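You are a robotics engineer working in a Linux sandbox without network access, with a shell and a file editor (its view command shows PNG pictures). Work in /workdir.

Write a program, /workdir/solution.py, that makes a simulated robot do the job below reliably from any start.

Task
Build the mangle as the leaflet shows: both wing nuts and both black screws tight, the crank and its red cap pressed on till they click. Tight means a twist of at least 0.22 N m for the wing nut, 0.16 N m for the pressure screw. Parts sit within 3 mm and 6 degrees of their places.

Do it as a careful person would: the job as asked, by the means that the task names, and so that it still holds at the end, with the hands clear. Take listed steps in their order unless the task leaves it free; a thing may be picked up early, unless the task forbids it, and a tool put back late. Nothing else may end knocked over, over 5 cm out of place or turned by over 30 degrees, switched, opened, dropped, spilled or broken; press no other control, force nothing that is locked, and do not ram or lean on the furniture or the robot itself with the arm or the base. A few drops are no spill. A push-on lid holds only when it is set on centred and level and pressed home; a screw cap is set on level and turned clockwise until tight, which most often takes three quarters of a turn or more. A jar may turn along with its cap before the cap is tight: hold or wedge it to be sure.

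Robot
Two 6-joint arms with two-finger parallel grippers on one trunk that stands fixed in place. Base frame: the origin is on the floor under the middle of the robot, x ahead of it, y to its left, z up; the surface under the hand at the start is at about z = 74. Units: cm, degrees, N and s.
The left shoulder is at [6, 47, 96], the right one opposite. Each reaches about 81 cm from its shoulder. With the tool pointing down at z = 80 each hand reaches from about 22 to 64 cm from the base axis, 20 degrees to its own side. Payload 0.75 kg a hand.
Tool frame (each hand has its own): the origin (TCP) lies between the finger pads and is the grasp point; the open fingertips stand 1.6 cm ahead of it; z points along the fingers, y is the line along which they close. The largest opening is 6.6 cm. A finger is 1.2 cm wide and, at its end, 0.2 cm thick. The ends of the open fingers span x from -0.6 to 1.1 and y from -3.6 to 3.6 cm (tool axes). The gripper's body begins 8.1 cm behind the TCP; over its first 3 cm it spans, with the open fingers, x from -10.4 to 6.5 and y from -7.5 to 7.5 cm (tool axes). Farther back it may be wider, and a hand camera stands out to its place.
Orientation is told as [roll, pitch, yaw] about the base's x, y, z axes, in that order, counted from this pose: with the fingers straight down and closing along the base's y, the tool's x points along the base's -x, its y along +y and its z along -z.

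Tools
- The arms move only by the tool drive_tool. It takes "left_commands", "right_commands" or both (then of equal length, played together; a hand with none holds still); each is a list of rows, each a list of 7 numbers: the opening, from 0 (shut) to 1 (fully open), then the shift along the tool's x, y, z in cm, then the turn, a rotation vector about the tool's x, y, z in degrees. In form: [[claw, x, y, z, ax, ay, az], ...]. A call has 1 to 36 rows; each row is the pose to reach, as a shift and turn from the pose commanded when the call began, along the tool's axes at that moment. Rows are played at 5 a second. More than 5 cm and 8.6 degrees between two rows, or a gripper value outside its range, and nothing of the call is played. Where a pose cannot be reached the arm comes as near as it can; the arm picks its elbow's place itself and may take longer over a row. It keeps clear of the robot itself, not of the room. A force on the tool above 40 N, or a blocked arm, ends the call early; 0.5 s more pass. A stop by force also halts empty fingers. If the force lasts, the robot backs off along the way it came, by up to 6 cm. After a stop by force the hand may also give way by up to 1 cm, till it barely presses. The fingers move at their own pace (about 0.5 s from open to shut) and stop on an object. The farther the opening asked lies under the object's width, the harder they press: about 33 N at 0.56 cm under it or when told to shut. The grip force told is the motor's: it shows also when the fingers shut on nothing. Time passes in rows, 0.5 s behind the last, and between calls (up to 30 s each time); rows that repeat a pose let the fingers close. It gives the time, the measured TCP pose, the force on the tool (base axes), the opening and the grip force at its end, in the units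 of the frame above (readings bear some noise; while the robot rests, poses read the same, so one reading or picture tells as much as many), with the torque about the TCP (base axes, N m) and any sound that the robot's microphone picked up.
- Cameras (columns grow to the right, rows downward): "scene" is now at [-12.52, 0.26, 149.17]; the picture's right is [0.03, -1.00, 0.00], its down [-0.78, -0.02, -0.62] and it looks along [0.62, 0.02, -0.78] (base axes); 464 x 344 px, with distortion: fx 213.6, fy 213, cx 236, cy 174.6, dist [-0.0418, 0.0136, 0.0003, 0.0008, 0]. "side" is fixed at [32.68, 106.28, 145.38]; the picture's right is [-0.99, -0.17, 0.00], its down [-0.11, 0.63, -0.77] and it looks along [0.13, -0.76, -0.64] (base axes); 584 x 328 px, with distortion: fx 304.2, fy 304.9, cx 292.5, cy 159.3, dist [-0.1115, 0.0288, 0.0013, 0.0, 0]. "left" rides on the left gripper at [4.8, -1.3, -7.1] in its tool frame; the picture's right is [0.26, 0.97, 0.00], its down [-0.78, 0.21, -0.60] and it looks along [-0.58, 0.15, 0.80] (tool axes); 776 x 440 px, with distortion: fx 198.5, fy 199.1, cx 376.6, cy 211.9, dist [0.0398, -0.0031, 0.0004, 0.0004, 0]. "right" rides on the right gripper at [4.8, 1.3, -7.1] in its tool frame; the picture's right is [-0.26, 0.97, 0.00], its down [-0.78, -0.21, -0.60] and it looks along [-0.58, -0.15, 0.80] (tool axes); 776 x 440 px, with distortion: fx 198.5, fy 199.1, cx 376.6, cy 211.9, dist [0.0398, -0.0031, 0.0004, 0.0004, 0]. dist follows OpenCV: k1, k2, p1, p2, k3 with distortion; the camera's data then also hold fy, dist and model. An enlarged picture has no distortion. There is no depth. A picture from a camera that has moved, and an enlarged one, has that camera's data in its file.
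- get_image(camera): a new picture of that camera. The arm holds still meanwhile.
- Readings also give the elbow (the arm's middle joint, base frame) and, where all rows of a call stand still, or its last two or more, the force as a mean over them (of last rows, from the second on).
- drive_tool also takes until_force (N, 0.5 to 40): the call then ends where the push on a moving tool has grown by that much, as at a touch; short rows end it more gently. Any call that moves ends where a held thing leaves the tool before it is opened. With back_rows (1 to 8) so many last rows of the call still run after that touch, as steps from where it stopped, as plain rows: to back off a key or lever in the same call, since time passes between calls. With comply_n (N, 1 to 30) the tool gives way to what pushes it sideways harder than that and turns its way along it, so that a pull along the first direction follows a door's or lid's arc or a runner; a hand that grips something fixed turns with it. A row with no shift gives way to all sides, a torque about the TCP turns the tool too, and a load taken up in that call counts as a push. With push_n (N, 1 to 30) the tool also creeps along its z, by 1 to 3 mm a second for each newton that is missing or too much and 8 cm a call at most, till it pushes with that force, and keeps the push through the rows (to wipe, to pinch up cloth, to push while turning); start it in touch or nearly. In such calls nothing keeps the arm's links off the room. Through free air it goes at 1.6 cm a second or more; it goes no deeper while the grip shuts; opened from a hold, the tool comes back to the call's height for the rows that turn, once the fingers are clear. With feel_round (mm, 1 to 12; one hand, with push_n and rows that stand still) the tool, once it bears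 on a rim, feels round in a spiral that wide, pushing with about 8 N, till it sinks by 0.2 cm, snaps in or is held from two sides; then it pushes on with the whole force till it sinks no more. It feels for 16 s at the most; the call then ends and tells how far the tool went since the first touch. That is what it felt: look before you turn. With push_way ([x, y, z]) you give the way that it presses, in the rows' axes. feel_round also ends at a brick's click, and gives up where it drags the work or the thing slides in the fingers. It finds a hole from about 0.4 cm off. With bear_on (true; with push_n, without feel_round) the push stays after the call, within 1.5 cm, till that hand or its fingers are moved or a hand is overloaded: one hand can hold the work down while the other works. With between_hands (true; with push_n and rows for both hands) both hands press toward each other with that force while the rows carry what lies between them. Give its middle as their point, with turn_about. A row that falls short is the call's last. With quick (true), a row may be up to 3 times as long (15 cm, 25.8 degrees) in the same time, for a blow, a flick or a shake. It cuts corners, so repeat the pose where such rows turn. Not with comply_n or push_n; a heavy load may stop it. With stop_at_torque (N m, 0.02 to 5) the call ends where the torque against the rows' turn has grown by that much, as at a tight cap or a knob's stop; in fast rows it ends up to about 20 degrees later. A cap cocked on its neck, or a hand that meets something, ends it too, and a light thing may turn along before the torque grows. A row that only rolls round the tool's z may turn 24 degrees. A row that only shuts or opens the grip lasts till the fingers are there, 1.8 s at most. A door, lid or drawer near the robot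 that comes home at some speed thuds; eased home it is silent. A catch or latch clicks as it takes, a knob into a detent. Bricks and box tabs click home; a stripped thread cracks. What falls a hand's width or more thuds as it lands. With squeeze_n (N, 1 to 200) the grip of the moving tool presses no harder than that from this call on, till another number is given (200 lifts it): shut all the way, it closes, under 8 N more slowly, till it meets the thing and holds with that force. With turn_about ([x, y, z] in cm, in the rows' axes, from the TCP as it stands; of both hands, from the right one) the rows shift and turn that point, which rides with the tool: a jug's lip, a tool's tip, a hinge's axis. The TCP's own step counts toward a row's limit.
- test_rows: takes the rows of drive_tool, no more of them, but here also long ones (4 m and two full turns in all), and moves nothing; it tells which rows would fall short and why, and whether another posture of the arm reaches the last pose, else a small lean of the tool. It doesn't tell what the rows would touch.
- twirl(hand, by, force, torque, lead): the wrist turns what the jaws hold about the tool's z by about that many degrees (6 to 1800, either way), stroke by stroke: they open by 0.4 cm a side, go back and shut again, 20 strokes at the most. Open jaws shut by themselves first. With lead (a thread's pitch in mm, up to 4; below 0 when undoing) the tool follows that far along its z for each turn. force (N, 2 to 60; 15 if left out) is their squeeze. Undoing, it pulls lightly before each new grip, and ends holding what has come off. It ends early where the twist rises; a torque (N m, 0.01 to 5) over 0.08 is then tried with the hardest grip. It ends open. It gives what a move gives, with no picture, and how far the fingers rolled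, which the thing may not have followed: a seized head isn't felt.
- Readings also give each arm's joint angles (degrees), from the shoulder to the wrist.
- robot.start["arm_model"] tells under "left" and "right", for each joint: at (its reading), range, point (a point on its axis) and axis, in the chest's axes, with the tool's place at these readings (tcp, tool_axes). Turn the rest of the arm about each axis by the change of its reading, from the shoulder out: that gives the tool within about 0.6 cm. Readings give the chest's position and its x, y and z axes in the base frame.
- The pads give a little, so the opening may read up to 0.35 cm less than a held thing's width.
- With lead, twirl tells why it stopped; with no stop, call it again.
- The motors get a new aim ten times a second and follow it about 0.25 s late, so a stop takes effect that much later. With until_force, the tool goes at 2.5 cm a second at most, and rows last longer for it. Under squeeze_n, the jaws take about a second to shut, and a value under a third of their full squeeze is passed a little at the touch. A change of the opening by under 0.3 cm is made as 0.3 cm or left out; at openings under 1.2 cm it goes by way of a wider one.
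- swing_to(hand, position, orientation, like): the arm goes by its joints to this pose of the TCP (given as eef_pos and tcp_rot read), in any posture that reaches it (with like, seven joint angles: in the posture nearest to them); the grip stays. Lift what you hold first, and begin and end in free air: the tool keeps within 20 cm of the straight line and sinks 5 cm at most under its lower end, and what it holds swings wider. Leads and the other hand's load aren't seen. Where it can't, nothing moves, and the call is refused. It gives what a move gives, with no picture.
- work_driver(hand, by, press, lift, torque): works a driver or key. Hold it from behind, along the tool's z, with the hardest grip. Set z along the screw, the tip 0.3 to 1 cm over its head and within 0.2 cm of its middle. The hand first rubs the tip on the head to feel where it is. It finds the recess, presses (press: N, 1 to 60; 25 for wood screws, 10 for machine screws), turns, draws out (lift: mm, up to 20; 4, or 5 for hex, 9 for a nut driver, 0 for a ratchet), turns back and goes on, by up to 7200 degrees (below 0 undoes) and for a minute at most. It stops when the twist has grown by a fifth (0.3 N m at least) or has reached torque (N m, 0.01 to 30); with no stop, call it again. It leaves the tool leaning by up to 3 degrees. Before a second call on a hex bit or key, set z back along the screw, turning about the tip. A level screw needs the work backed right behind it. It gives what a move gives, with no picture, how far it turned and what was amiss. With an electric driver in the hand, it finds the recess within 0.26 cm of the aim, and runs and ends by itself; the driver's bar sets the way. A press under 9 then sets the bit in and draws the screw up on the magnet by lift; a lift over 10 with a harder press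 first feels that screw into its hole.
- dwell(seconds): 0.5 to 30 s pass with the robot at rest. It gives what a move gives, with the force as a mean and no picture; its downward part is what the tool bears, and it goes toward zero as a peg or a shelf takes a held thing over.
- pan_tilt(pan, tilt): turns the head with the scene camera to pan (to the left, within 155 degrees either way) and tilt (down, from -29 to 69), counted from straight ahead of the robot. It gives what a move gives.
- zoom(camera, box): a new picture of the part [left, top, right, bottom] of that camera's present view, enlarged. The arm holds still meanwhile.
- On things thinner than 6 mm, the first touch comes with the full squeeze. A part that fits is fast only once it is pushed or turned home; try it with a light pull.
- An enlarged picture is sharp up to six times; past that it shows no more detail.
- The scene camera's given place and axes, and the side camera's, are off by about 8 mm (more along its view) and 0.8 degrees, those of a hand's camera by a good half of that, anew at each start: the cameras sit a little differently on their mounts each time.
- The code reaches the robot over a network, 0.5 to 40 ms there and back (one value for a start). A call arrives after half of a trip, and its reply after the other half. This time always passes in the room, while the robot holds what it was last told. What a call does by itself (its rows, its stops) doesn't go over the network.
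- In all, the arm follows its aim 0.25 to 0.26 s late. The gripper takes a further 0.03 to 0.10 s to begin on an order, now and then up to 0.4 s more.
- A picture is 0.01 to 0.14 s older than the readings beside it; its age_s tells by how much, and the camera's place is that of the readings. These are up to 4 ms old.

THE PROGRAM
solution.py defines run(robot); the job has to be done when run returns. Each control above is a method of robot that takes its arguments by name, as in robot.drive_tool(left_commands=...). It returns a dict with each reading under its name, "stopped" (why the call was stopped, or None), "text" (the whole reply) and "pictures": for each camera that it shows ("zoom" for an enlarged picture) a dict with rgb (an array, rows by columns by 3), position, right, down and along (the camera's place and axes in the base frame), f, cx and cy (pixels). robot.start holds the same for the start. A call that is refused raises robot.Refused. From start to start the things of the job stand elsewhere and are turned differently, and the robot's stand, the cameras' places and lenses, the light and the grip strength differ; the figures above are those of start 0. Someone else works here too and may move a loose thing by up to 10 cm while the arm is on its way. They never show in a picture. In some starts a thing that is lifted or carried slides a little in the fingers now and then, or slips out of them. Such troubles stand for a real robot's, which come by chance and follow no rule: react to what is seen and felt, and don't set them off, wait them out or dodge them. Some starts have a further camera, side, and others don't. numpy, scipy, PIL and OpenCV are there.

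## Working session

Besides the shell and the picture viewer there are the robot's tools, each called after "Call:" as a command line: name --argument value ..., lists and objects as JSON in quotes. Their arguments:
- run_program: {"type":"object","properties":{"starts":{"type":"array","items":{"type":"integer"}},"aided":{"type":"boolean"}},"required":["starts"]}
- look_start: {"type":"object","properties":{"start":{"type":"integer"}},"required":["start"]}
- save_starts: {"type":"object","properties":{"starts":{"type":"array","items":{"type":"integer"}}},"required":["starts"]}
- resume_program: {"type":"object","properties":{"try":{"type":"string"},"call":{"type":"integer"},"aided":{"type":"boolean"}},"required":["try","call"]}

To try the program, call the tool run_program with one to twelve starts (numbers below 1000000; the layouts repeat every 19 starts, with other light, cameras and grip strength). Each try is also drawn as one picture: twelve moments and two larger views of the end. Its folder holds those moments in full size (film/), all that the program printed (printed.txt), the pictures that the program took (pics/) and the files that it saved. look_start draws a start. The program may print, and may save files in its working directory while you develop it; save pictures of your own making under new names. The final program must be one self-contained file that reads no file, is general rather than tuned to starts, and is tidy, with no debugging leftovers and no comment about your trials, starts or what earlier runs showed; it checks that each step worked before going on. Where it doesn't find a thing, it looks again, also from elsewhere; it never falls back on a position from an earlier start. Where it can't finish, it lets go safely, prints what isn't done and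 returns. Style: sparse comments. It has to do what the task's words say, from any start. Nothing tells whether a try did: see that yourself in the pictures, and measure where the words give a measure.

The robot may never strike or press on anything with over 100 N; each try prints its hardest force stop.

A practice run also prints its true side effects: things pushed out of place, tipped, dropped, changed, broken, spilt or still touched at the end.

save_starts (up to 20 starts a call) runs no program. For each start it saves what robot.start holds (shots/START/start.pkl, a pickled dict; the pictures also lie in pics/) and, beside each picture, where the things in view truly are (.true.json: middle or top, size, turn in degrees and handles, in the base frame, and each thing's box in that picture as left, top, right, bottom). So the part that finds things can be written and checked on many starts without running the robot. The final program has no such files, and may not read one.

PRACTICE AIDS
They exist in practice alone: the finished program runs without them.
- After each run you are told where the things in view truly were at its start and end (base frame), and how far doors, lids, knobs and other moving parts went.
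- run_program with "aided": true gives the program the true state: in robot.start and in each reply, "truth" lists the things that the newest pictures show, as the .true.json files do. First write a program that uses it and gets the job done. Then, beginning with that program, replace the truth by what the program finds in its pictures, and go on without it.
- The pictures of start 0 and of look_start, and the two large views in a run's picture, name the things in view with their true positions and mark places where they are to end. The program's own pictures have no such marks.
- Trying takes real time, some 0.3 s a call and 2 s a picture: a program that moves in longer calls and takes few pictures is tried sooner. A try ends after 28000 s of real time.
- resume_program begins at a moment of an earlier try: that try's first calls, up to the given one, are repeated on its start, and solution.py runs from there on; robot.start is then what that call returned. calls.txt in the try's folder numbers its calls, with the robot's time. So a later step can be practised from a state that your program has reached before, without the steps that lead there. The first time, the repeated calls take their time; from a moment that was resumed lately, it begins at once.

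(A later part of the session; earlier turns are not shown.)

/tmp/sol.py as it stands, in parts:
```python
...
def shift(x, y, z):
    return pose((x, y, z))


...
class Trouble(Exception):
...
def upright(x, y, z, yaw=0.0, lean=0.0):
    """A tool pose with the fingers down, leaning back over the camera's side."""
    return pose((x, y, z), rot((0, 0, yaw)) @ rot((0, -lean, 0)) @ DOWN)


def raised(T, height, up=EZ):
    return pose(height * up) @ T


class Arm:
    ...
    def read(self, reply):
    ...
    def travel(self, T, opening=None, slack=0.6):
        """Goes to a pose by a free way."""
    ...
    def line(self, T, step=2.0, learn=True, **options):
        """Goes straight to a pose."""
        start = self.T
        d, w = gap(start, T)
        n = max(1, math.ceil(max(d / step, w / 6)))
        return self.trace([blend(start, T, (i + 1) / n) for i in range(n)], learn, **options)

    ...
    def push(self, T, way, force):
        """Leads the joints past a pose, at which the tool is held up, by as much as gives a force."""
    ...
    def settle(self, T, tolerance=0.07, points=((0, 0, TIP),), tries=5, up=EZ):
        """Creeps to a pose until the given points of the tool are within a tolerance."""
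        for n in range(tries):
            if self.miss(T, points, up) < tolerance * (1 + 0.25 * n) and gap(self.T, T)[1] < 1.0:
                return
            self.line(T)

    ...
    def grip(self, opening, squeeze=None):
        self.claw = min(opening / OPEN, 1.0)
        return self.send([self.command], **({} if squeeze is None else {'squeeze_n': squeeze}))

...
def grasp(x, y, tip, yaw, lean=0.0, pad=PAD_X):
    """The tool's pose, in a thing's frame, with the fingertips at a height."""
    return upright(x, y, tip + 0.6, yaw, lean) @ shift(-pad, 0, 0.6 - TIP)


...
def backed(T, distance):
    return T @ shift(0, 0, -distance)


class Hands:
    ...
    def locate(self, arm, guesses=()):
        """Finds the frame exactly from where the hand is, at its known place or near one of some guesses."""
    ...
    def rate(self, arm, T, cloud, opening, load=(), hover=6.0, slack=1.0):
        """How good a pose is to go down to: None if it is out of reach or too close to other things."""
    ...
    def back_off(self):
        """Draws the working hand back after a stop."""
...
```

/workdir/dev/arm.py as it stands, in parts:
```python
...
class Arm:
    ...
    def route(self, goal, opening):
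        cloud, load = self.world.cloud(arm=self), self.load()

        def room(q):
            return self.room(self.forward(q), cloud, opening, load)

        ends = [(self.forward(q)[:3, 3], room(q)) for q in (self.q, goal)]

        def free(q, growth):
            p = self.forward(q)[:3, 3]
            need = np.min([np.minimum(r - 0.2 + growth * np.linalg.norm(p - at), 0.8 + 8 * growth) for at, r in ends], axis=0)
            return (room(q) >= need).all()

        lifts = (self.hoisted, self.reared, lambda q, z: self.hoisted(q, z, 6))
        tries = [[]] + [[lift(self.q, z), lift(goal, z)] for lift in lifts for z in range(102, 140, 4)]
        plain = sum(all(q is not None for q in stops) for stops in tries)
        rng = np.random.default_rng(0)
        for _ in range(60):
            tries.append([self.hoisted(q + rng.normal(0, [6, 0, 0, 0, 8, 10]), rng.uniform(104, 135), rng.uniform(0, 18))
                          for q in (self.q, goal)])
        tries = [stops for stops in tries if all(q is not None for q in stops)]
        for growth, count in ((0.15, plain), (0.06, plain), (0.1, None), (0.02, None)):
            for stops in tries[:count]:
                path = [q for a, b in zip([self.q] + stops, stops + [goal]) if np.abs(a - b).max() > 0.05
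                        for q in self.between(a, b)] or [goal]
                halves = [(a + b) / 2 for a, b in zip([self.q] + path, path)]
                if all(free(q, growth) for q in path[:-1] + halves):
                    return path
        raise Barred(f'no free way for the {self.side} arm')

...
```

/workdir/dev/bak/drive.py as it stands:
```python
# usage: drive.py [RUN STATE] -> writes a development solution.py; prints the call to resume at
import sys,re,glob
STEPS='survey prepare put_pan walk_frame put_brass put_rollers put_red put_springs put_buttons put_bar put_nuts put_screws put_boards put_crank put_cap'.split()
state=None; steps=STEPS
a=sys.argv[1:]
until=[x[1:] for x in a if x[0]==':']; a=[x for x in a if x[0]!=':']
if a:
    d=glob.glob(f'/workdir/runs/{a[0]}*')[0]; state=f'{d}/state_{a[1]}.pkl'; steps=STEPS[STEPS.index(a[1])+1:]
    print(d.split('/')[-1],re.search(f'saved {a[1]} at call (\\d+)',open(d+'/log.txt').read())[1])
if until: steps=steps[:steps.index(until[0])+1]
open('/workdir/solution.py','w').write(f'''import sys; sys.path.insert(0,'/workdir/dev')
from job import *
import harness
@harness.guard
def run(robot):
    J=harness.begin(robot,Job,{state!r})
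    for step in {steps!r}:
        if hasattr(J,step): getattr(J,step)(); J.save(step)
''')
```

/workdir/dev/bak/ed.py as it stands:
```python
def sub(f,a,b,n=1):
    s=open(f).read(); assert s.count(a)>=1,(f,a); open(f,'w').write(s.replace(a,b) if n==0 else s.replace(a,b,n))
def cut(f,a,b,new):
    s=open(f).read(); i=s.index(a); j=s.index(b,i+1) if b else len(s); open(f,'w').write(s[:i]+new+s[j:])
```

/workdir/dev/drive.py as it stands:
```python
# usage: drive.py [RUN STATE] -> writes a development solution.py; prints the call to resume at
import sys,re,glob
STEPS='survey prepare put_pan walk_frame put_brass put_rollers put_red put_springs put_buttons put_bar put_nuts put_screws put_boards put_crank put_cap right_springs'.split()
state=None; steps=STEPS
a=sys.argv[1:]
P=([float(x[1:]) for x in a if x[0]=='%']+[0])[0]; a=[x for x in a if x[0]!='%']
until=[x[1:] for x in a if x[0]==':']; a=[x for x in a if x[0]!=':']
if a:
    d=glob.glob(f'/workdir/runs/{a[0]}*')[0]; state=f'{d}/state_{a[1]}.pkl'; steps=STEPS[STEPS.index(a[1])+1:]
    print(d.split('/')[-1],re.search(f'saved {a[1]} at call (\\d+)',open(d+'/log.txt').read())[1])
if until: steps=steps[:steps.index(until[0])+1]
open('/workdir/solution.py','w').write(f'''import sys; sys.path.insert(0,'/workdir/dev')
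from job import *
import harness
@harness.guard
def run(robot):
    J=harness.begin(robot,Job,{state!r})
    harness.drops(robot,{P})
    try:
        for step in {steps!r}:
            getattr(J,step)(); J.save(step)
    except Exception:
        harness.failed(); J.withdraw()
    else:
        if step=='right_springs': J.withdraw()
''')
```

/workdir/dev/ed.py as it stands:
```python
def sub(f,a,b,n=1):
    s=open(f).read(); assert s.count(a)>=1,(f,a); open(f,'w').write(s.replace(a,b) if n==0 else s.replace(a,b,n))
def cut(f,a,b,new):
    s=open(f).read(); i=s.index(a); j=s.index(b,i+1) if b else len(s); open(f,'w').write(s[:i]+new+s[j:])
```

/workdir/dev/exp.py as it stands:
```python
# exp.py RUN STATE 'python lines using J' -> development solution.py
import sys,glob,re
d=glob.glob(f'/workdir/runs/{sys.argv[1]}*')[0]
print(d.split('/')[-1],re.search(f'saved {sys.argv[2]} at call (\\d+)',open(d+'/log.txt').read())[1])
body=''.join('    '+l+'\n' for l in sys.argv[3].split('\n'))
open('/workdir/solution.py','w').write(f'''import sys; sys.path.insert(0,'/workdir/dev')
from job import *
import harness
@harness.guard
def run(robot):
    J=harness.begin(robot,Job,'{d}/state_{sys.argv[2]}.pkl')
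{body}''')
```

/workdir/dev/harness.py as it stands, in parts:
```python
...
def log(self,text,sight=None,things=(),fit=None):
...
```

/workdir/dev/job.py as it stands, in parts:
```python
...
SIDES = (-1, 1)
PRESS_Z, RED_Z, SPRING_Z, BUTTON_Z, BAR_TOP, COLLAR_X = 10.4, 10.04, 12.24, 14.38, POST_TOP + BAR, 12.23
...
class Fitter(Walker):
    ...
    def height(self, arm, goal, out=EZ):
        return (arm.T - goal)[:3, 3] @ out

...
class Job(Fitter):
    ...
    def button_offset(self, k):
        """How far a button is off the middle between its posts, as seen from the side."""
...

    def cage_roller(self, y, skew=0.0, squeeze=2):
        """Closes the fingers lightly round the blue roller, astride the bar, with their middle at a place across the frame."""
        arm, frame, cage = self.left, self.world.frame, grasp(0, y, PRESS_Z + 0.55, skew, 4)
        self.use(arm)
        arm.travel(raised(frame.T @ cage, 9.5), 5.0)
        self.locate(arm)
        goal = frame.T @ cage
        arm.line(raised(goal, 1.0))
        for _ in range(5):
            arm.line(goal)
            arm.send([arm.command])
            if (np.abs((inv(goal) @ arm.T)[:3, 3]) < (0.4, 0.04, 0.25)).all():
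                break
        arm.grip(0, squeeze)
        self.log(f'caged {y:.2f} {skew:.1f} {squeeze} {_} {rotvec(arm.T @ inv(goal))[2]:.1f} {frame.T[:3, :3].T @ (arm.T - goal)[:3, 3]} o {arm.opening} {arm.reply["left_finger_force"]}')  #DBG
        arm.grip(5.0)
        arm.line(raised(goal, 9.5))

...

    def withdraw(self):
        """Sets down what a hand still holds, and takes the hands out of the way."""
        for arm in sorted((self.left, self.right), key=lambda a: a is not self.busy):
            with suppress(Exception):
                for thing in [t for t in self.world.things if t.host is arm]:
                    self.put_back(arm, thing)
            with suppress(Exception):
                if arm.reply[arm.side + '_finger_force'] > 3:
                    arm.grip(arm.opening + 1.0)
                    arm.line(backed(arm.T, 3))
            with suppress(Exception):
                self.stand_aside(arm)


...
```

View /workdir/pics/a.png

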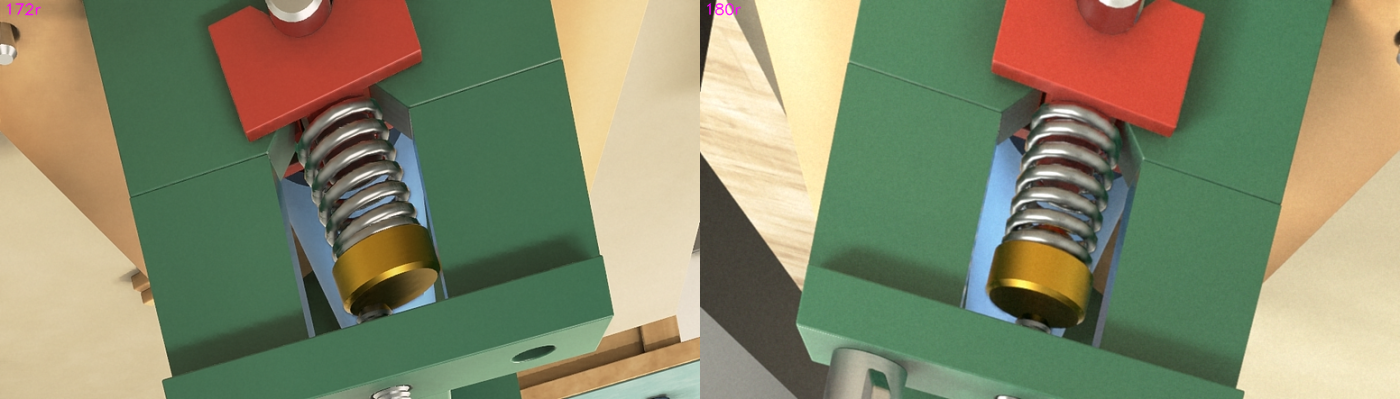

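```bash
cd /workdir/dev; cp job.py bak/job_cage.py; python - <<'E'
from ed import *
cut('job.py','    def cage_roller(','    def withdraw(','''    def level_bearing(self, k):
        """Presses two fingertips on the ledge that a red bearing makes outside its wall."""
        frame, opening = self.world.frame, 2.6
        cloud = self.world.cloud([t for t in self.world.things if t.name in IN_SLOTS])
        presses = [upright(k * (WALL_X + 0.8), 0, SPRING_Z + 0.2, 90 + 90 * k, lean) @ shift(0.15, 0, -TIP) for lean in (30, 38, 46)]
        ways = [(self.rate(arm, backed(frame.T @ P, 2), cloud, opening), arm, P) for arm in (self.left, self.right) for P in presses]
        self.log(f'level ways {[w[0] and round(w[0], 1) for w in ways]}')  #DBG
        ways = [way for way in ways if way[0] is not None]
        if not ways:
            raise Trouble('no way to the red bearing')
        _, arm, P = max(ways, key=lambda way: way[0])
        self.use(arm)
        arm.travel(backed(frame.T @ P, 7), 4.6)
        self.locate(arm)
        goal, arm.claw = frame.T @ P, opening / OPEN
        arm.line(backed(raised(goal, 0.6), 1.5))
        arm.settle(raised(goal, 0.6), 0.1, tries=3)
        arm.line(raised(goal, -0.1), 0.25, False)
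        for force in (3, 7):
            arm.push(raised(goal, self.height(arm, goal) - 0.05), -EZ, force)
            self.log(f'caged {k} {arm.side} {force} {frame.T[:3, :3].T @ (arm.T - goal)[:3, 3]} f {arm.force}')  #DBG
        arm.line(backed(raised(goal, 0.6), 1.0), 0.5, False)
        arm.line(backed(goal, 7))

    def right_springs(self):
        """The blue roller tends to lie off the crest of the other, and so to lever its springs against the posts."""
        for attempt in range(10):
            k = next((k for k in SIDES if abs(self.button_offset(k)) > (0.22 if attempt < 5 else 0.27)), None)
            if k is None:
                return
            try:
                self.level_bearing(k)
            except (Bump, Barred):
                self.back_off()
        raise Trouble('the springs still lean')

''')
E
cat > cage.py <<'E'
from job import *
def cage(self, y, skew=0.0, squeeze=10):
        arm, frame, cage = self.left, self.world.frame, grasp(0, y, PRESS_Z + 0.55, skew, 4)
        self.use(arm)
        arm.travel(raised(frame.T @ cage, 9.5), 5.0)
        self.locate(arm)
        goal = frame.T @ cage
        arm.line(raised(goal, 1.0))
        arm.line(goal)
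        arm.grip(0, squeeze)
        self.log(f'caged DISTURB {y}')
        arm.grip(5.0)
        arm.line(raised(goal, 9.5))
E
python exp.py 065_start17 put_cap 'from cage import cage
for y in (0,-0.6,0.5,-0.6):
    if y: cage(J,y)
    J.right_springs(); J.log("=== upright")'
```

```text
065_start17 959
```

Call:
resume_program --try "065_start17" --call 959 --aided true

```text
start 17: the program ran to its end; ended at 1889 s after 338 calls; force stops 0; side effects: none; picture: runs/067_start17/film.png
truly, at the start (base frame, cm): mangle frame middle [47.5, 35.0, 83.8], turned -90.0 degrees; drip pan middle [64.8, 3.7, 75.0], turned -91.0 degrees; drive roller middle [48.3, 54.1, 76.8], turned -77.0 degrees; pressure roller middle [45.1, 61.2, 76.8], turned -77.0 degrees; top bar middle [30.3, 32.9, 75.3], turned -88.0 degrees; brass bearing middle [29.6, 14.8, 75.1], turned -84.0 degrees; sliding bearing middle [36.2, 17.0, 75.7], turned -85.0 degrees; coil spring middle [27.8, 4.5, 75.4], turned -65.0 degrees; spring button middle [40.0, 6.7, 74.7], turned -113.0 degrees; feed board middle [44.4, 71.7, 74.5], turned 1.0 degrees; brass bearing middle [27.0, 9.0, 75.1], turned -84.0 degrees; sliding bearing middle [46.9, 3.6, 75.7], turned -75.0 degrees; coil spring middle [33.1, -0.6, 75.4], turned -86.0 degrees; spring button middle [38.9, -0.1, 74.7], turned -104.0 degrees; feed board middle [41.2, 80.4, 74.5], turned -1.0 degrees; wing nut middle [42.6, 16.9, 75.0], turned 1.0 degrees
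truly, at the end (base frame, cm): mangle frame middle [36.9, 32.2, 83.8], turned -99.0 degrees; drive roller middle [36.6, 30.9, 80.4], turned 171.0 degrees; pressure roller middle [37.0, 32.3, 84.3], turned 171.0 degrees; top bar middle [36.9, 32.1, 91.9], turned -99.0 degrees; sliding bearing middle [38.5, 42.5, 85.6], turned 81.0 degrees; coil spring middle [38.3, 42.5, 87.5], turned -38.0 degrees; feed board middle [42.4, 31.3, 81.7], turned 81.0 degrees; brass bearing middle [35.2, 21.9, 79.7], turned -99.0 degrees; sliding bearing middle [35.3, 21.9, 85.6], turned -99.0 degrees; coil spring middle [35.4, 21.9, 87.5], turned -27.0 degrees; spring button middle [35.4, 21.9, 89.0], turned -45.0 degrees; feed board middle [31.3, 33.1, 81.7], turned -99.0 degrees; wing nut middle [35.4, 43.0, 92.8], turned 63.0 degrees; pressure screw middle [38.5, 42.5, 93.0], turned -66.0 degrees; wing nut middle [38.3, 21.3, 92.8], turned 32.0 degrees; pressure screw middle [35.3, 21.7, 93.0], turned -103.0 degrees
v/job.py", line 564, in right_springs
    raise Trouble('the springs still lean')
world.Trouble: the springs still lean

real 637
```

```bash
cd /workdir/dev; grep -a "level ways" ../runs/067*/log.txt | head -3; ./stk 067 | sed 's/b[-+]([^)]*) //g; s/S[-+]([^)]*) //g'
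```

```text
[963 1377s] level ways [np.float64(3.1), np.float64(2.5), np.float64(1.9), None, None, None]
[975 1390s] level ways [np.float64(3.1), np.float64(2.5), np.float64(1.9), None, None, None]
[987 1402s] level ways [np.float64(3.1), np.float64(2.5), np.float64(1.9), None, None, None]
button -1 0.60 n 161 -0.31 [ 5.54 -2.49 0. ] <2>
    P(-0.23 0.17) D(1.32 0.01) R-(-0.05 t6) R+(-0.07 t7) B+(-0.36 t7)
caged -1 left 3 [-0.06 -0.03 0.1 ] f [-1.7 2.2 6.5]
caged -1 left 7 [-0.07 -0.02 0.08] f [-2.3 2.5 11.7]
button -1 0.60 n 161 -0.30 [ 5.79 -2.59 0. ] <5>
    P(-0.23 0.17) D(1.33 -0.09) R-(-0.05 t6) B-(-0.34 t6) R+(-0.07 t7) B+(-0.36 t7)
caged -1 left 3 [-0.08 0.03 0.1 ] f [-1.6 1.6 5.2]
caged -1 left 7 [-0.08 0.03 0.09] f [ 0. 0.6 10. ]
button -1 0.62 n 155 -0.33 [ 5.55 -2.64 0. ] <8>
caged -1 left 3 [-0.05 0.07 0.08] f [-1.3 2.6 7.8]
caged -1 left 7 [-0.09 0.08 -0.15] f [-0.2 1.7 8.5]
button -1 0.68 n 176 -0.06 [ 0.72 -2.55 0. ] <11>
    P(-0.23 0.17) D(1.33 -0.09) R-(-0.05 t1) B-(-0.13 t1) R+(-0.07 t7) B+(-0.36 t7)
button 1 0.65 n 156 -0.35 [ 6.58 3.06 -0. ] <13>
caged 1 left 3 [ 0.2 0.12 -0.33] f [ 0.4 -1.8 2.4]
caged 1 left 7 [ 0.17 0.11 -0.37] f [ 1.3 -2.8 11.6]
button -1 0.64 n 166 -0.20 [ 2.92 -2.77 0. ] <16>
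    P(-0.21 0.07) D(1.33 -0.09) R-(-0.05 t3) R+(0.03 t1) B+(0.05 t1)
button 1 0.67 n 174 0.04 [ 1.07 3.3 -0. ] <18>
    P(-0.21 0.07) D(1.33 -0.09) R-(-0.05 t3) B-(-0.24 t3) R+(0.03 t1) B+(0.05 t1)
=== upright
caged DISTURB -0.6
button -1 0.59 n 161 -0.25 [ 2.99 -2.41 0. ] <21>
    P(-0.21 0.07) D(1.33 -0.09) R-(-0.05 t4) R+(0.03 t3) B+(-0.17 t3)
caged -1 left 3 [-0.1 -0.09 -0.12] f [2.5 1.6 2.9]
caged -1 left 7 [-0.1 -0.08 -0.15] f [0.8 1.8 9.5]
button -1 0.61 n 161 -0.28 [ 3.39 -2.67 0. ] <24>
    P(-0.21 0.07) D(1.33 -0.09) R-(-0.05 t4) B-(-0.34 t4) R+(0.03 t5) B+(-0.27 t5)
caged -1 left 3 [-0.07 0.06 0.08] f [-1.6 0.7 5.4]
caged -1 left 7 [-0.08 0.06 0.07] f [-1.5 1.8 11. ]
button -1 0.61 n 161 -0.26 [ 3.24 -2.53 0. ] <27>
caged -1 left 3 [-0.06 -0.02 0.11] f [0.4 1.4 4.4]
caged -1 left 7 [-0.12 -0.04 -0.14] f [2. 0.2 3.3]
button -1 0.61 n 162 -0.27 [ 3.91 -2.54 0. ] <30>
    P(-0.21 0.07) D(1.33 -0.09) R-(-0.05 t4) B-(-0.34 t4) R+(-0.07 t7) B+(-0.36 t7)
caged -1 left 3 [-0.07 -0.04 -0.14] f [-0.6 -0.4 2.6]
caged -1 left 7 [-0.1 0.07 -0.17] f [-0.3 1. 8.7]
button -1 0.67 n 176 -0.08 [ 0.88 -2.55 0. ] <33>
    P(-0.11 0.08) D(1.33 -0.09) R-(-0.03 t1) B-(-0.13 t1) R+(-0.07 t7) B+(-0.36 t7)
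button 1 0.67 n 141 -0.38 [ 6.59 3.15 -0. ] <35>
caged 1 left 3 [-0.04 0.08 -0.15] f [ 1.1 -0.4 5.2]
caged 1 left 7 [-0.01 0.08 -0.18] f [-0.8 -1.9 13.9]
button -1 0.61 n 159 -0.28 [ 3.77 -2.57 0. ] <38>
    P(-0.21 0.07) D(1.33 -0.09) R-(-0.03 t4) R+(-0.07 t7) B+(-0.36 t7)
caged -1 left 3 [-0.07 0.09 0.08] f [0. 2.5 8.4]
caged -1 left 7 [-0.18 -0.1 -0.23] f [2. 2. 4.2]
button -1 0.58 n 161 -0.29 [ 4.01 -2.37 0. ] <41>
    P(-0.11 0.08) D(1.33 -0.09) R-(-0.03 t5) B-(-0.33 t5) R+(-0.07 t7) B+(-0.36 t7)
caged -1 left 3 [-0.03 0.06 -0.17] f [1.3 0.9 3.8]
caged -1 left 7 [-0.08 0.05 -0.19] f [ 2.1 1.5 10.9]
button -1 0.59 n 161 -0.27 [ 3.36 -2.37 0. ] <44>
    P(-0.11 0.08) D(1.33 -0.09) R-(-0.03 t4) B-(-0.33 t4) R+(0.03 t7) B+(-0.36 t7)
button 1 0.67 n 155 -0.36 [ 6.78 3.19 -0. ] <46>
caged 1 left 3 [ 0.06 0.04 -0.2 ] f [ 0.9 -0.5 3.2]
caged 1 left 7 [ 0.05 0.05 -0.23] f [-0.8 -0.4 9.6]
button -1 0.58 n 163 -0.23 [ 2.83 -2.28 0. ] <49>
    P(-0.21 0.07) D(1.33 -0.09) R-(-0.03 t3) R+(0.03 t0) B+(0.05 t0)
button 1 0.67 n 174 0.03 [0.78 3.27 0. ] <51>
    P(-0.21 0.07) D(1.33 -0.09) R-(-0.03 t3) B-(-0.33 t3) R+(0.03 t0) B+(0.05 t0)
=== upright
caged DISTURB 0.5
button -1 0.61 n 160 -0.38 [ 5.7 -2.14 0. ] <54>
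    P(-0.13 0.18) D(1.33 -0.09) R-(-0.03 t7) R+(0.03 t7) B+(-0.36 t7)
caged -1 left 3 [-0.06 0.02 0.11] f [0. 0.1 4. ]
caged -1 left 7 [-0.19 -0.05 -0.22] f [1.1 0.7 3.3]
button -1 0.59 n 153 -0.34 [ 4.18 -2.21 0. ] <57>
    P(-0.11 0.08) D(1.33 -0.09) R-(-0.03 t6) B-(-0.43 t6) R+(-0.07 t7) B+(-0.36 t7)
caged -1 left 3 [-0.03 0.07 0.11] f [1. 2.5 7.7]
caged -1 left 7 [-0.04 0.06 0.09] f [ 1.2 2.1 11.7]
button -1 0.60 n 153 -0.34 [ 4.82 -2.38 0. ] <60>
    P(-0.13 0.18) D(1.33 -0.09) R-(-0.03 t6) B-(-0.43 t6) R+(0.03 t7) B+(-0.36 t7)
caged -1 left 3 [-0.07 0.08 0.08] f [-1.3 1.4 3.4]
caged -1 left 7 [-0.07 0.08 0.07] f [1.1 0. 8.6]
button -1 0.58 n 155 -0.33 [ 4.88 -2.49 0. ] <63>
caged -1 left 3 [-0.05 0.06 0.1 ] f [-1. 1.7 7.7]
caged -1 left 7 [-0.11 -0.1 -0.19] f [ 1. -0.1 1.2]
button -1 0.67 n 173 -0.05 [ 0.64 -2.5 0. ] <66>
    P(-0.11 0.08) D(1.33 -0.09) R-(-0.03 t1) B-(-0.11 t1) R+(-0.07 t7) B+(-0.36 t7)
button 1 0.65 n 153 -0.36 [ 6.47 3.11 -0. ] <68>
caged 1 left 3 [-0.03 0.08 -0.14] f [-0.9 0. 2.6]
caged 1 left 7 [-0.02 0.09 -0.17] f [ 0.1 -1. 9.2]
button -1 0.61 n 145 -0.36 [ 5.21 -2.47 0. ] <71>
    P(-0.11 0.08) D(1.33 -0.09) R-(-0.13 t6) R+(0.03 t1) B+(0.03 t1)
caged -1 left 3 [-0.1 0.16 -0.18] f [1.2 1. 1.5]
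caged -1 left 7 [-0.11 0.17 -0.21] f [0.1 1.4 9.7]
button -1 0.68 n 174 -0.05 [ 0.72 -2.58 0. ] <74>
    P(-0.11 0.08) D(1.33 -0.09) R-(-0.03 t1) B-(-0.11 t1) R+(-0.07 t7) B+(-0.36 t7)
button 1 0.64 n 152 -0.37 [ 6.39 3.01 -0. ] <76>
caged 1 left 3 [-0.02 -0.01 -0.14] f [-0.4 0.8 2. ]
caged 1 left 7 [ 0.04 0.04 -0.2 ] f [ 0.5 -1.6 8.7]
button -1 0.60 n 163 -0.28 [ 3.77 -2.3 0. ] <79>
    P(-0.11 0.08) D(1.33 -0.09) R-(-0.03 t5) R+(0.03 t0) B+(0.03 t0)
caged -1 left 3 [-0.07 0.05 -0.1 ] f [-0.2 -0.2 0.5]
caged -1 left 7 [-0.12 -0. -0.23] f [0.9 1.1 6. ]
button -1 0.59 n 159 -0.33 [ 3.72 -2.47 0. ] <82>
    P(-0.11 0.08) D(1.33 -0.09) R-(-0.03 t4) B-(-0.33 t4) R+(-0.07 t7) B+(-0.36 t7)
caged -1 left 3 [-0.07 -0.02 0.08] f [-0.2 1.6 3.8]
caged -1 left 7 [-0.16 -0.09 -0.23] f [1. 1. 2.9]
button -1 0.64 n 175 0.01 [ 0.35 -2.55 0. ] <85>
    P(-0.11 0.08) D(1.33 -0.09) R-(-0.03 t0) B-(-0.02 t0) R+(-0.07 t7) B+(-0.36 t7)
button 1 0.65 n 152 -0.37 [ 6.36 2.97 -0. ] <87>
caged 1 left 3 [ 0.04 0.14 -0.17] f [ 0.6 -0.9 0.6]
caged 1 left 7 [ 0.12 0.05 -0.28] f [ 0.1 -0.8 5.9]
```

```bash
cd /workdir/dev; python - <<'E'
from ed import *
old=open('bak/job_cage.py').read()
cage=old[old.index('    def cage_roller('):old.index('    def right_springs(')]
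cage=cage.replace('y, skew=0.0, squeeze=2','y').replace('skew, 4','0, 4').replace('arm.grip(0, squeeze)','arm.grip(0, 4)').replace(' {skew:.1f} {squeeze}','')
sub('job.py','    def level_bearing(',cage+'    def level_bearing(')
sub('job.py','frame, opening = self.world.frame, 2.6','frame, opening = self.world.frame, 3.2')
sub('job.py','upright(k * (WALL_X + 0.8), 0, SPRING_Z + 0.2,','upright(k * (WALL_X + 0.7), 0, SPRING_Z + 0.2,')
sub('job.py','''        self.log(f'level ways {[w[0] and round(w[0], 1) for w in ways]}')  #DBG
''','')
sub('job.py','''            raise Trouble('no way to the red bearing')''','''            raise Barred''')
sub('job.py','''        arm.line(backed(raised(goal, 0.6), 1.5))
        arm.settle(raised(goal, 0.6), 0.1, tries=3)
''','''        arm.line(backed(raised(goal, 0.6), 1.5))
        arm.settle(backed(raised(goal, 0.6), 0.5), 0.1, tries=3)
        arm.line(raised(goal, 0.6), 0.25, False)
''')
cut('job.py','    def right_springs(','    def withdraw(','''    def right_springs(self):
        """The blue roller tends to lie off the crest of the other, and so to lever its springs against the posts."""
        aim, pressed = 0.0, False
        for attempt in range(14):
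            offsets = np.array([self.button_offset(k) for k in SIDES])
            worst = np.abs(offsets).argmax()
            side = np.sign(offsets[worst])
            if abs(offsets[worst]) < (0.21 if attempt < 8 else 0.26):
                return
            pressed = side * offsets[1 - worst] < (-0.15 if pressed else 0.2)
            try:
                if pressed:
                    self.level_bearing(SIDES[worst])
                else:
                    aim = side * (min(side * aim + 0.07, 0.4) if side * aim > 0 else 0.15)
                    self.cage_roller(aim)
            except (Bump, Barred):
                self.back_off()
        raise Trouble('the springs still lean')

''')
E
python exp.py 065_start17 put_cap 'from cage import cage
for y in (0,-0.7,0.5,-0.7,0.5):
    if y: cage(J,y)
    J.right_springs(); J.log("=== upright")'
```

```text
065_start17 959
```

Call:
resume_program --try "065_start17" --call 959 --aided true

```text
start 17: the program ran to its end; ended at 2138 s after 401 calls; force stops 0; side effects: none; picture: runs/068_start17/film.png
truly, at the start (base frame, cm): mangle frame middle [47.5, 35.0, 83.8], turned -90.0 degrees; drip pan middle [64.8, 3.7, 75.0], turned -91.0 degrees; drive roller middle [48.3, 54.1, 76.8], turned -77.0 degrees; pressure roller middle [45.1, 61.2, 76.8], turned -77.0 degrees; top bar middle [30.3, 32.9, 75.3], turned -88.0 degrees; brass bearing middle [29.6, 14.8, 75.1], turned -84.0 degrees; sliding bearing middle [36.2, 17.0, 75.7], turned -85.0 degrees; coil spring middle [27.8, 4.5, 75.4], turned -65.0 degrees; spring button middle [40.0, 6.7, 74.7], turned -113.0 degrees; feed board middle [44.4, 71.7, 74.5], turned 1.0 degrees; brass bearing middle [27.0, 9.0, 75.1], turned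 -84.0 degrees; sliding bearing middle [46.9, 3.6, 75.7], turned -75.0 degrees; coil spring middle [33.1, -0.6, 75.4], turned -86.0 degrees; spring button middle [38.9, -0.1, 74.7], turned -104.0 degrees; feed board middle [41.2, 80.4, 74.5], turned -1.0 degrees; wing nut middle [42.6, 16.9, 75.0], turned 1.0 degrees
truly, at the end (base frame, cm): mangle frame middle [36.9, 32.2, 83.8], turned -99.0 degrees; drip pan middle [36.8, 32.2, 76.6], turned 81.0 degrees; drive roller middle [36.6, 30.9, 80.4], turned 171.0 degrees; pressure roller middle [36.9, 32.4, 84.3], turned 171.0 degrees; top bar middle [36.9, 32.1, 91.9], turned -99.0 degrees; brass bearing middle [38.4, 42.6, 79.7], turned -99.0 degrees; sliding bearing middle [38.5, 42.6, 85.6], turned 81.0 degrees; coil spring middle [38.5, 42.6, 87.5], turned -35.0 degrees; spring button middle [38.4, 42.5, 89.0], turned -58.0 degrees; feed board middle [42.4, 31.3, 81.7], turned 81.0 degrees; brass bearing middle [35.2, 21.9, 79.7], turned -99.0 degrees; sliding bearing middle [35.3, 21.9, 85.6], turned -99.0 degrees; coil spring middle [35.3, 21.9, 87.5], turned -27.0 degrees; spring button middle [35.2, 21.9, 89.0], turned -45.0 degrees; feed board middle [31.3, 33.1, 81.7], turned -99.0 degrees; wing nut middle [35.4, 43.0, 92.8], turned 63.0 degrees
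real 611
```

```bash
cd /workdir/dev; cat > rs <<'E'
#!/bin/bash
./stk $1 $2 | awk '/^button/{printf " %s",$6; next} /^caged/{if($4=="3")next; printf "\n%s",substr($0,7,44); next} /^===/{printf " %s [%s]\n",$0,t; next} /^    /{t=$0; gsub(/ ?[bSD][-+]?\([^)]*\)/,"",t)}'
E
chmod +x rs; ./rs 068
```

```text
 -0.31 -0.36
-0.15 0 -0.2 [-0.04 0.06 -0.07] o 3.88 6.6 -0.32 -0.35
-0.22 2 0.5 [-0.01 0.06 0.09] o 3.77 4.1 -0.02 -0.37
1 left 7 [-0.03 -0.08 -0.15] f [-1.4 -0.5 10 -0.00 0.10 === upright [    P(-0.21 0.07) R-(-0.05 t2) B-(-0.03 t2) R+(0.03 t0) B+(0.15 t0)]

DISTURB -0.7 -0.00 0.03 === upright [    P(-0.21 0.07) R-(-0.05 t1) B-(-0.03 t1) R+(0.03 t1) B+(0.05 t1)]

DISTURB 0.5 -0.31 -0.30
-0.15 0 -0.2 [-0.04 0.05 0.02] o 3.79 6.4 -0.34 -0.35
-0.22 4 0.4 [-0.1 0.19 -0.1 ] o 3.91 2.9 -0.34 -0.35
-0.29 3 0.1 [-0. 0.12 0.19] o 3.67 4.5 -0.35 -0.35
-0.36 2 -0.0 [-0.06 -0.02 0.11] o 3.77 3.6 -0.02 0.07 === upright [    P(-0.20 -0.03) R-(-0.05 t2) B-(-0.03 t2) R+(0.03 t1) B+(0.05 t1)]

DISTURB -0.7 0.13 0.27
1 left 7 [ 0.04 -0.11 -0.02] f [ 0.8 -1. 0.7 0.07 0.25
0.15 0 -0.2 [-0.01 -0.15 -0.17] o 3.92 2.7 -0.35 -0.37
-0.15 0 0.6 [ 0.04 0.04 -0.05] o 3.88 3.1 -0.37 -0.39
-0.22 0 0.3 [ 0.02 0.1 -0.01] o 3.84 3.7 -0.37 0.01
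-1 left 7 [-0.19 -0.15 -0.12] f [1.1 2.2 5.3 -0.22 0.00
-0.29 0 -0.2 [ 0. 0.07 -0.18] o 3.92 3.5 -0.33 -0.38
-0.36 0 0.0 [-0.1 0.1 -0.1] o 3.91 3.7 -0.19 -0.38
1 left 7 [-0.02 0.01 -0.11] f [ 0.6 -1.3 6.3 -0.18 0.02 === upright [    P(-0.21 0.07) R-(-0.05 t4) B-(-0.24 t4) R+(0.03 t0) B+(0.05 t0)]

DISTURB 0.5 -0.36 -0.38
-0.15 0 0.1 [ 0.08 0.01 -0.1 ] o 3.91 2.9 -0.36 -0.39
-0.22 1 -0.5 [ 0.03 -0.03 0.13] o 3.72 6.3 -0.36 -0.37
-0.29 4 0.1 [-0.08 -0.06 -0.19] o 3.91 2.8 -0.07 -0.08 === upright [    P(-0.20 -0.03) R-(-0.05 t2) B-(-0.13 t2) R+(0.03 t1) B+(-0.07 t1)]
```

```bash
cd /workdir/dev; cp job.py walk.py hands.py bak/; python drive.py %0.25
```

```text
(no output)
```

Call:
run_program --starts '[13,14,16,18]' --aided true

```text
start 13: the program ran to its end; ended at 508 s after 377 calls; force stops 0; side effects: none; picture: runs/069_start13/film.png
truly, at the start (base frame, cm): mangle frame middle [55.3, 22.0, 83.8], turned -95.0 degrees; drip pan middle [63.6, -11.1, 75.0], turned -104.0 degrees; drive roller middle [47.7, 40.7, 76.8], turned -85.0 degrees; pressure roller middle [45.7, 48.2, 76.8], turned -85.0 degrees; top bar middle [33.5, 18.9, 75.3], turned -86.0 degrees; brass bearing middle [44.7, -9.8, 75.1], turned -103.0 degrees; sliding bearing middle [38.0, 2.1, 75.7], turned -74.0 degrees; coil spring middle [38.8, -8.1, 75.4], turned -82.0 degrees; spring button middle [29.7, -11.6, 74.7], turned -76.0 degrees; feed board middle [49.9, 57.2, 74.5], turned -1.0 degrees; brass bearing middle [32.5, -4.3, 75.1], turned -105.0 degrees; sliding bearing middle [39.1, -2.6, 75.7], turned -92.0 degrees; coil spring middle [52.0, -7.9, 75.4], turned -56.0 degrees; spring button middle [35.9, -15.1, 74.7], turned -93.0 degrees;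 feed board middle [48.4, 68.5, 74.5], turned -17.0 degrees; wing nut middle [60.0, 5.3, 75.0], turned 5.0 degrees
truly, at the end (base frame, cm): mangle frame middle [41.7, 21.0, 83.8], turned -104.0 degrees; drip pan middle [41.6, 21.1, 76.6], turned -104.0 degrees; drive roller middle [41.4, 19.6, 80.4], turned 166.0 degrees; pressure roller middle [41.8, 20.9, 84.3], turned -14.0 degrees; top bar middle [40.4, 80.2, 75.3], turned -2.0 degrees; brass bearing middle [39.1, 10.7, 79.7], turned -104.0 degrees; sliding bearing middle [44.3, 31.1, 85.6], turned -104.0 degrees; coil spring middle [50.1, 10.6, 75.0], turned -104.0 degrees; spring button middle [29.7, -11.6, 74.7], turned -76.0 degrees; feed board middle [49.9, 57.2, 74.5], turned -1.0 degrees; brass bearing middle [44.3, 31.1, 79.7], turned -104.0 degrees; sliding bearing middle [39.1, 10.8, 85.6], turned -104.0 degrees; coil spring middle [52.0, -7.9, 75.4], turned -56.0 degrees; spring button middle [35.9, -15.1, 74.7], turned -93.0 degrees; feed board middle [48.4, 68.5, 74.5], turned -17.0 degrees; wing nut middle [60.0, 5.3, 75.0], turned 5.0 degrees
 line 391, in plan_shift
    raise Trouble(f'no way to move the {thing.name}')
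world.Trouble: no way to move the spring

real 469

start 14: the program ran to its end; ended at 1276 s after 889 calls; force stops 0; side effects: none; picture: runs/069_start14/film.png
truly, at the start (base frame, cm): mangle frame middle [53.1, 31.8, 83.8], turned -89.0 degrees; drip pan middle [59.8, -4.3, 75.0], turned -95.0 degrees; drive roller middle [48.5, 50.2, 76.8], turned -91.0 degrees; pressure roller middle [47.3, 57.9, 76.8], turned -91.0 degrees; top bar middle [32.7, 34.0, 75.3], turned -88.0 degrees; brass bearing middle [36.3, 18.4, 75.1], turned -85.0 degrees; sliding bearing middle [48.1, 15.3, 75.7], turned -91.0 degrees; coil spring middle [41.1, 2.0, 75.4], turned -96.0 degrees; spring button middle [35.7, -1.7, 74.7], turned -100.0 degrees; feed board middle [45.2, 67.1, 74.5], turned -1.0 degrees; brass bearing middle [30.5, 8.6, 75.1], turned -70.0 degrees; sliding bearing middle [46.7, 1.0, 75.7], turned -106.0 degrees; coil spring middle [36.9, -6.0, 75.4], turned -76.0 degrees; spring button middle [28.8, -8.3, 74.7], turned -92.0 degrees; feed board middle [57.4, 78.0, 74.5], turned -8.0 degrees; wing nut middle [46.4, 10.9, 75.0], turned 10.0 degrees
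truly, at the end (base frame, cm): mangle frame middle [46.9, 29.7, 83.8], turned -128.0 degrees; drip pan middle [46.9, 29.7, 76.6], turned -128.0 degrees; drive roller middle [46.1, 28.8, 80.4], turned 142.0 degrees; pressure roller middle [47.1, 29.7, 84.3], turned 142.0 degrees; top bar middle [46.9, 29.7, 91.9], turned 52.0 degrees; brass bearing middle [40.5, 21.5, 79.7], turned 52.0 degrees; sliding bearing middle [53.4, 38.1, 85.6], turned -128.0 degrees; coil spring middle [53.2, 38.2, 87.5], turned -92.0 degrees; spring button middle [53.1, 38.2, 89.0], turned -77.0 degrees; feed board middle [45.4, 69.3, 74.5], turned -8.0 degrees; sliding bearing middle [40.5, 21.5, 85.6], turned -128.0 degrees; coil spring middle [40.4, 21.6, 87.5], turned -56.0 degrees; spring button middle [40.3, 21.7, 89.0], turned -70.0 degrees; feed board middle [57.4, 78.0, 74.5], turned -8.0 degrees; wing nut middle [42.9, 19.5, 92.8], turned 46.0 degrees; pressure screw middle [53.4, 38.0, 93.0], turned 0.0 degrees
lan_carry
    raise Trouble('no way to bring the screw to the bar')
world.Trouble: no way to bring the screw to the bar

real 1464

start 16: the program ran to its end; ended at 2152 s after 1427 calls; force stops 0; side effects: none; picture: runs/069_start16/film.png
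truly, at the start (base frame, cm): mangle frame middle [57.8, 21.0, 83.8], turned -101.0 degrees; drip pan middle [62.2, -10.3, 75.0], turned -90.0 degrees; drive roller middle [46.3, 40.2, 76.8], turned -95.0 degrees; pressure roller middle [45.6, 47.9, 76.8], turned -95.0 degrees; top bar middle [33.9, 20.4, 75.3], turned -87.0 degrees; brass bearing middle [34.4, 3.1, 75.1], turned -68.0 degrees; sliding bearing middle [40.3, 2.3, 75.7], turned -91.0 degrees; coil spring middle [53.2, -6.1, 75.4], turned -87.0 degrees; spring button middle [34.7, -11.3, 74.7], turned -87.0 degrees; feed board middle [50.5, 57.4, 74.5], turned 1.0 degrees; brass bearing middle [31.8, -4.6, 75.1], turned -72.0 degrees; sliding bearing middle [38.8, -5.7, 75.7], turned -93.0 degrees; coil spring middle [41.9, -19.6, 75.4], turned -63.0 degrees; spring button middle [34.8, -19.8, 74.7], turned -91.0 degrees; feed board middle [53.4, 67.6, 74.5], turned 4.0 degrees; wing nut middle [47.7, 1.6, 75.0], turned -17.0 degrees
truly, at the end (base frame, cm): mangle frame middle [42.6, 21.0, 83.8], turned -100.0 degrees; drip pan middle [42.5, 21.1, 76.6], turned -100.0 degrees; drive roller middle [42.3, 19.8, 80.4], turned 170.0 degrees; pressure roller middle [42.6, 21.2, 84.3], turned 170.0 degrees; top bar middle [42.5, 21.1, 90.5], turned -100.0 degrees; brass bearing middle [44.3, 31.5, 79.7], turned 80.0 degrees; sliding bearing middle [44.4, 31.5, 85.6], turned -100.0 degrees; coil spring middle [44.4, 31.5, 87.5], turned 18.0 degrees; spring button middle [44.6, 31.5, 89.6], turned -124.0 degrees; feed board middle [50.5, 57.4, 74.5], turned 1.0 degrees; brass bearing middle [40.8, 10.7, 79.7], turned -100.0 degrees; sliding bearing middle [40.8, 10.7, 85.6], turned -100.0 degrees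; coil spring middle [40.8, 10.6, 87.5], turned 71.0 degrees; spring button middle [40.8, 10.7, 89.0], turned 0.0 degrees; feed board middle [53.4, 67.6, 74.5], turned 4.0 degrees; wing nut middle [41.3, 31.9, 92.8], turned 55.0 degrees
line 477, in persist
    raise Trouble(f'could not {what} the {thing.name}')
world.Trouble: could not tighten the screw

real 3280

start 18: the program ran to its end; ended at 339 s after 231 calls; force stops 0; side effects: none; picture: runs/069_start18/film.png
truly, at the start (base frame, cm): mangle frame middle [53.5, 20.0, 83.8], turned -102.0 degrees; drip pan middle [60.6, -17.3, 75.0], turned -115.0 degrees; drive roller middle [50.4, 40.8, 76.8], turned -89.0 degrees; pressure roller middle [48.7, 48.4, 76.8], turned -89.0 degrees; top bar middle [33.1, 16.8, 75.3], turned -87.0 degrees; brass bearing middle [30.8, 2.0, 75.1], turned -88.0 degrees; sliding bearing middle [38.8, -0.2, 75.7], turned -83.0 degrees; coil spring middle [39.7, -12.6, 75.4], turned -75.0 degrees; spring button middle [33.7, -11.4, 74.7], turned -92.0 degrees; feed board middle [53.2, 56.7, 74.5], turned 3.0 degrees; brass bearing middle [31.5, -5.4, 75.1], turned -93.0 degrees; sliding bearing middle [40.3, -5.2, 75.7], turned -87.0 degrees; coil spring middle [34.1, -15.9, 75.4], turned -57.0 degrees; spring button middle [34.9, -20.2, 74.7], turned -106.0 degrees; feed board middle [46.7, 65.6, 74.5], turned -3.0 degrees; wing nut middle [46.9, 0.7, 75.0], turned -4.0 degrees
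truly, at the end (base frame, cm): mangle frame middle [42.1, 20.4, 83.8], turned -97.0 degrees; drip pan middle [42.0, 20.5, 76.6], turned -97.0 degrees; drive roller middle [50.4, 40.8, 76.8], turned -89.0 degrees; pressure roller middle [48.7, 48.4, 76.8], turned -89.0 degrees; top bar middle [44.5, 76.6, 75.3], turned 0.0 degrees; brass bearing middle [43.4, 30.8, 79.7], turned -98.0 degrees; sliding bearing middle [38.8, -0.2, 75.7], turned -83.0 degrees; coil spring middle [39.7, -12.6, 75.4], turned -75.0 degrees; spring button middle [33.7, -11.4, 74.7], turned -92.0 degrees; feed board middle [53.2, 56.7, 74.5], turned 3.0 degrees; brass bearing middle [40.8, 9.9, 78.7], turned -97.0 degrees; sliding bearing middle [40.3, -5.2, 75.7], turned -87.0 degrees; coil spring middle [34.1, -15.9, 75.4], turned -57.0 degrees; spring button middle [34.9, -20.2, 74.7], turned -106.0 degrees; feed board middle [46.7, 65.6, 74.5], turned -3.0 degrees; wing nut middle [46.9, 0.7, 75.0], turned -4.0 degrees
ir/dev/hands.py", line 536, in regain
    raise Trouble(f'lost the {thing.name}')
world.Trouble: lost the brass bearing

real 310
```

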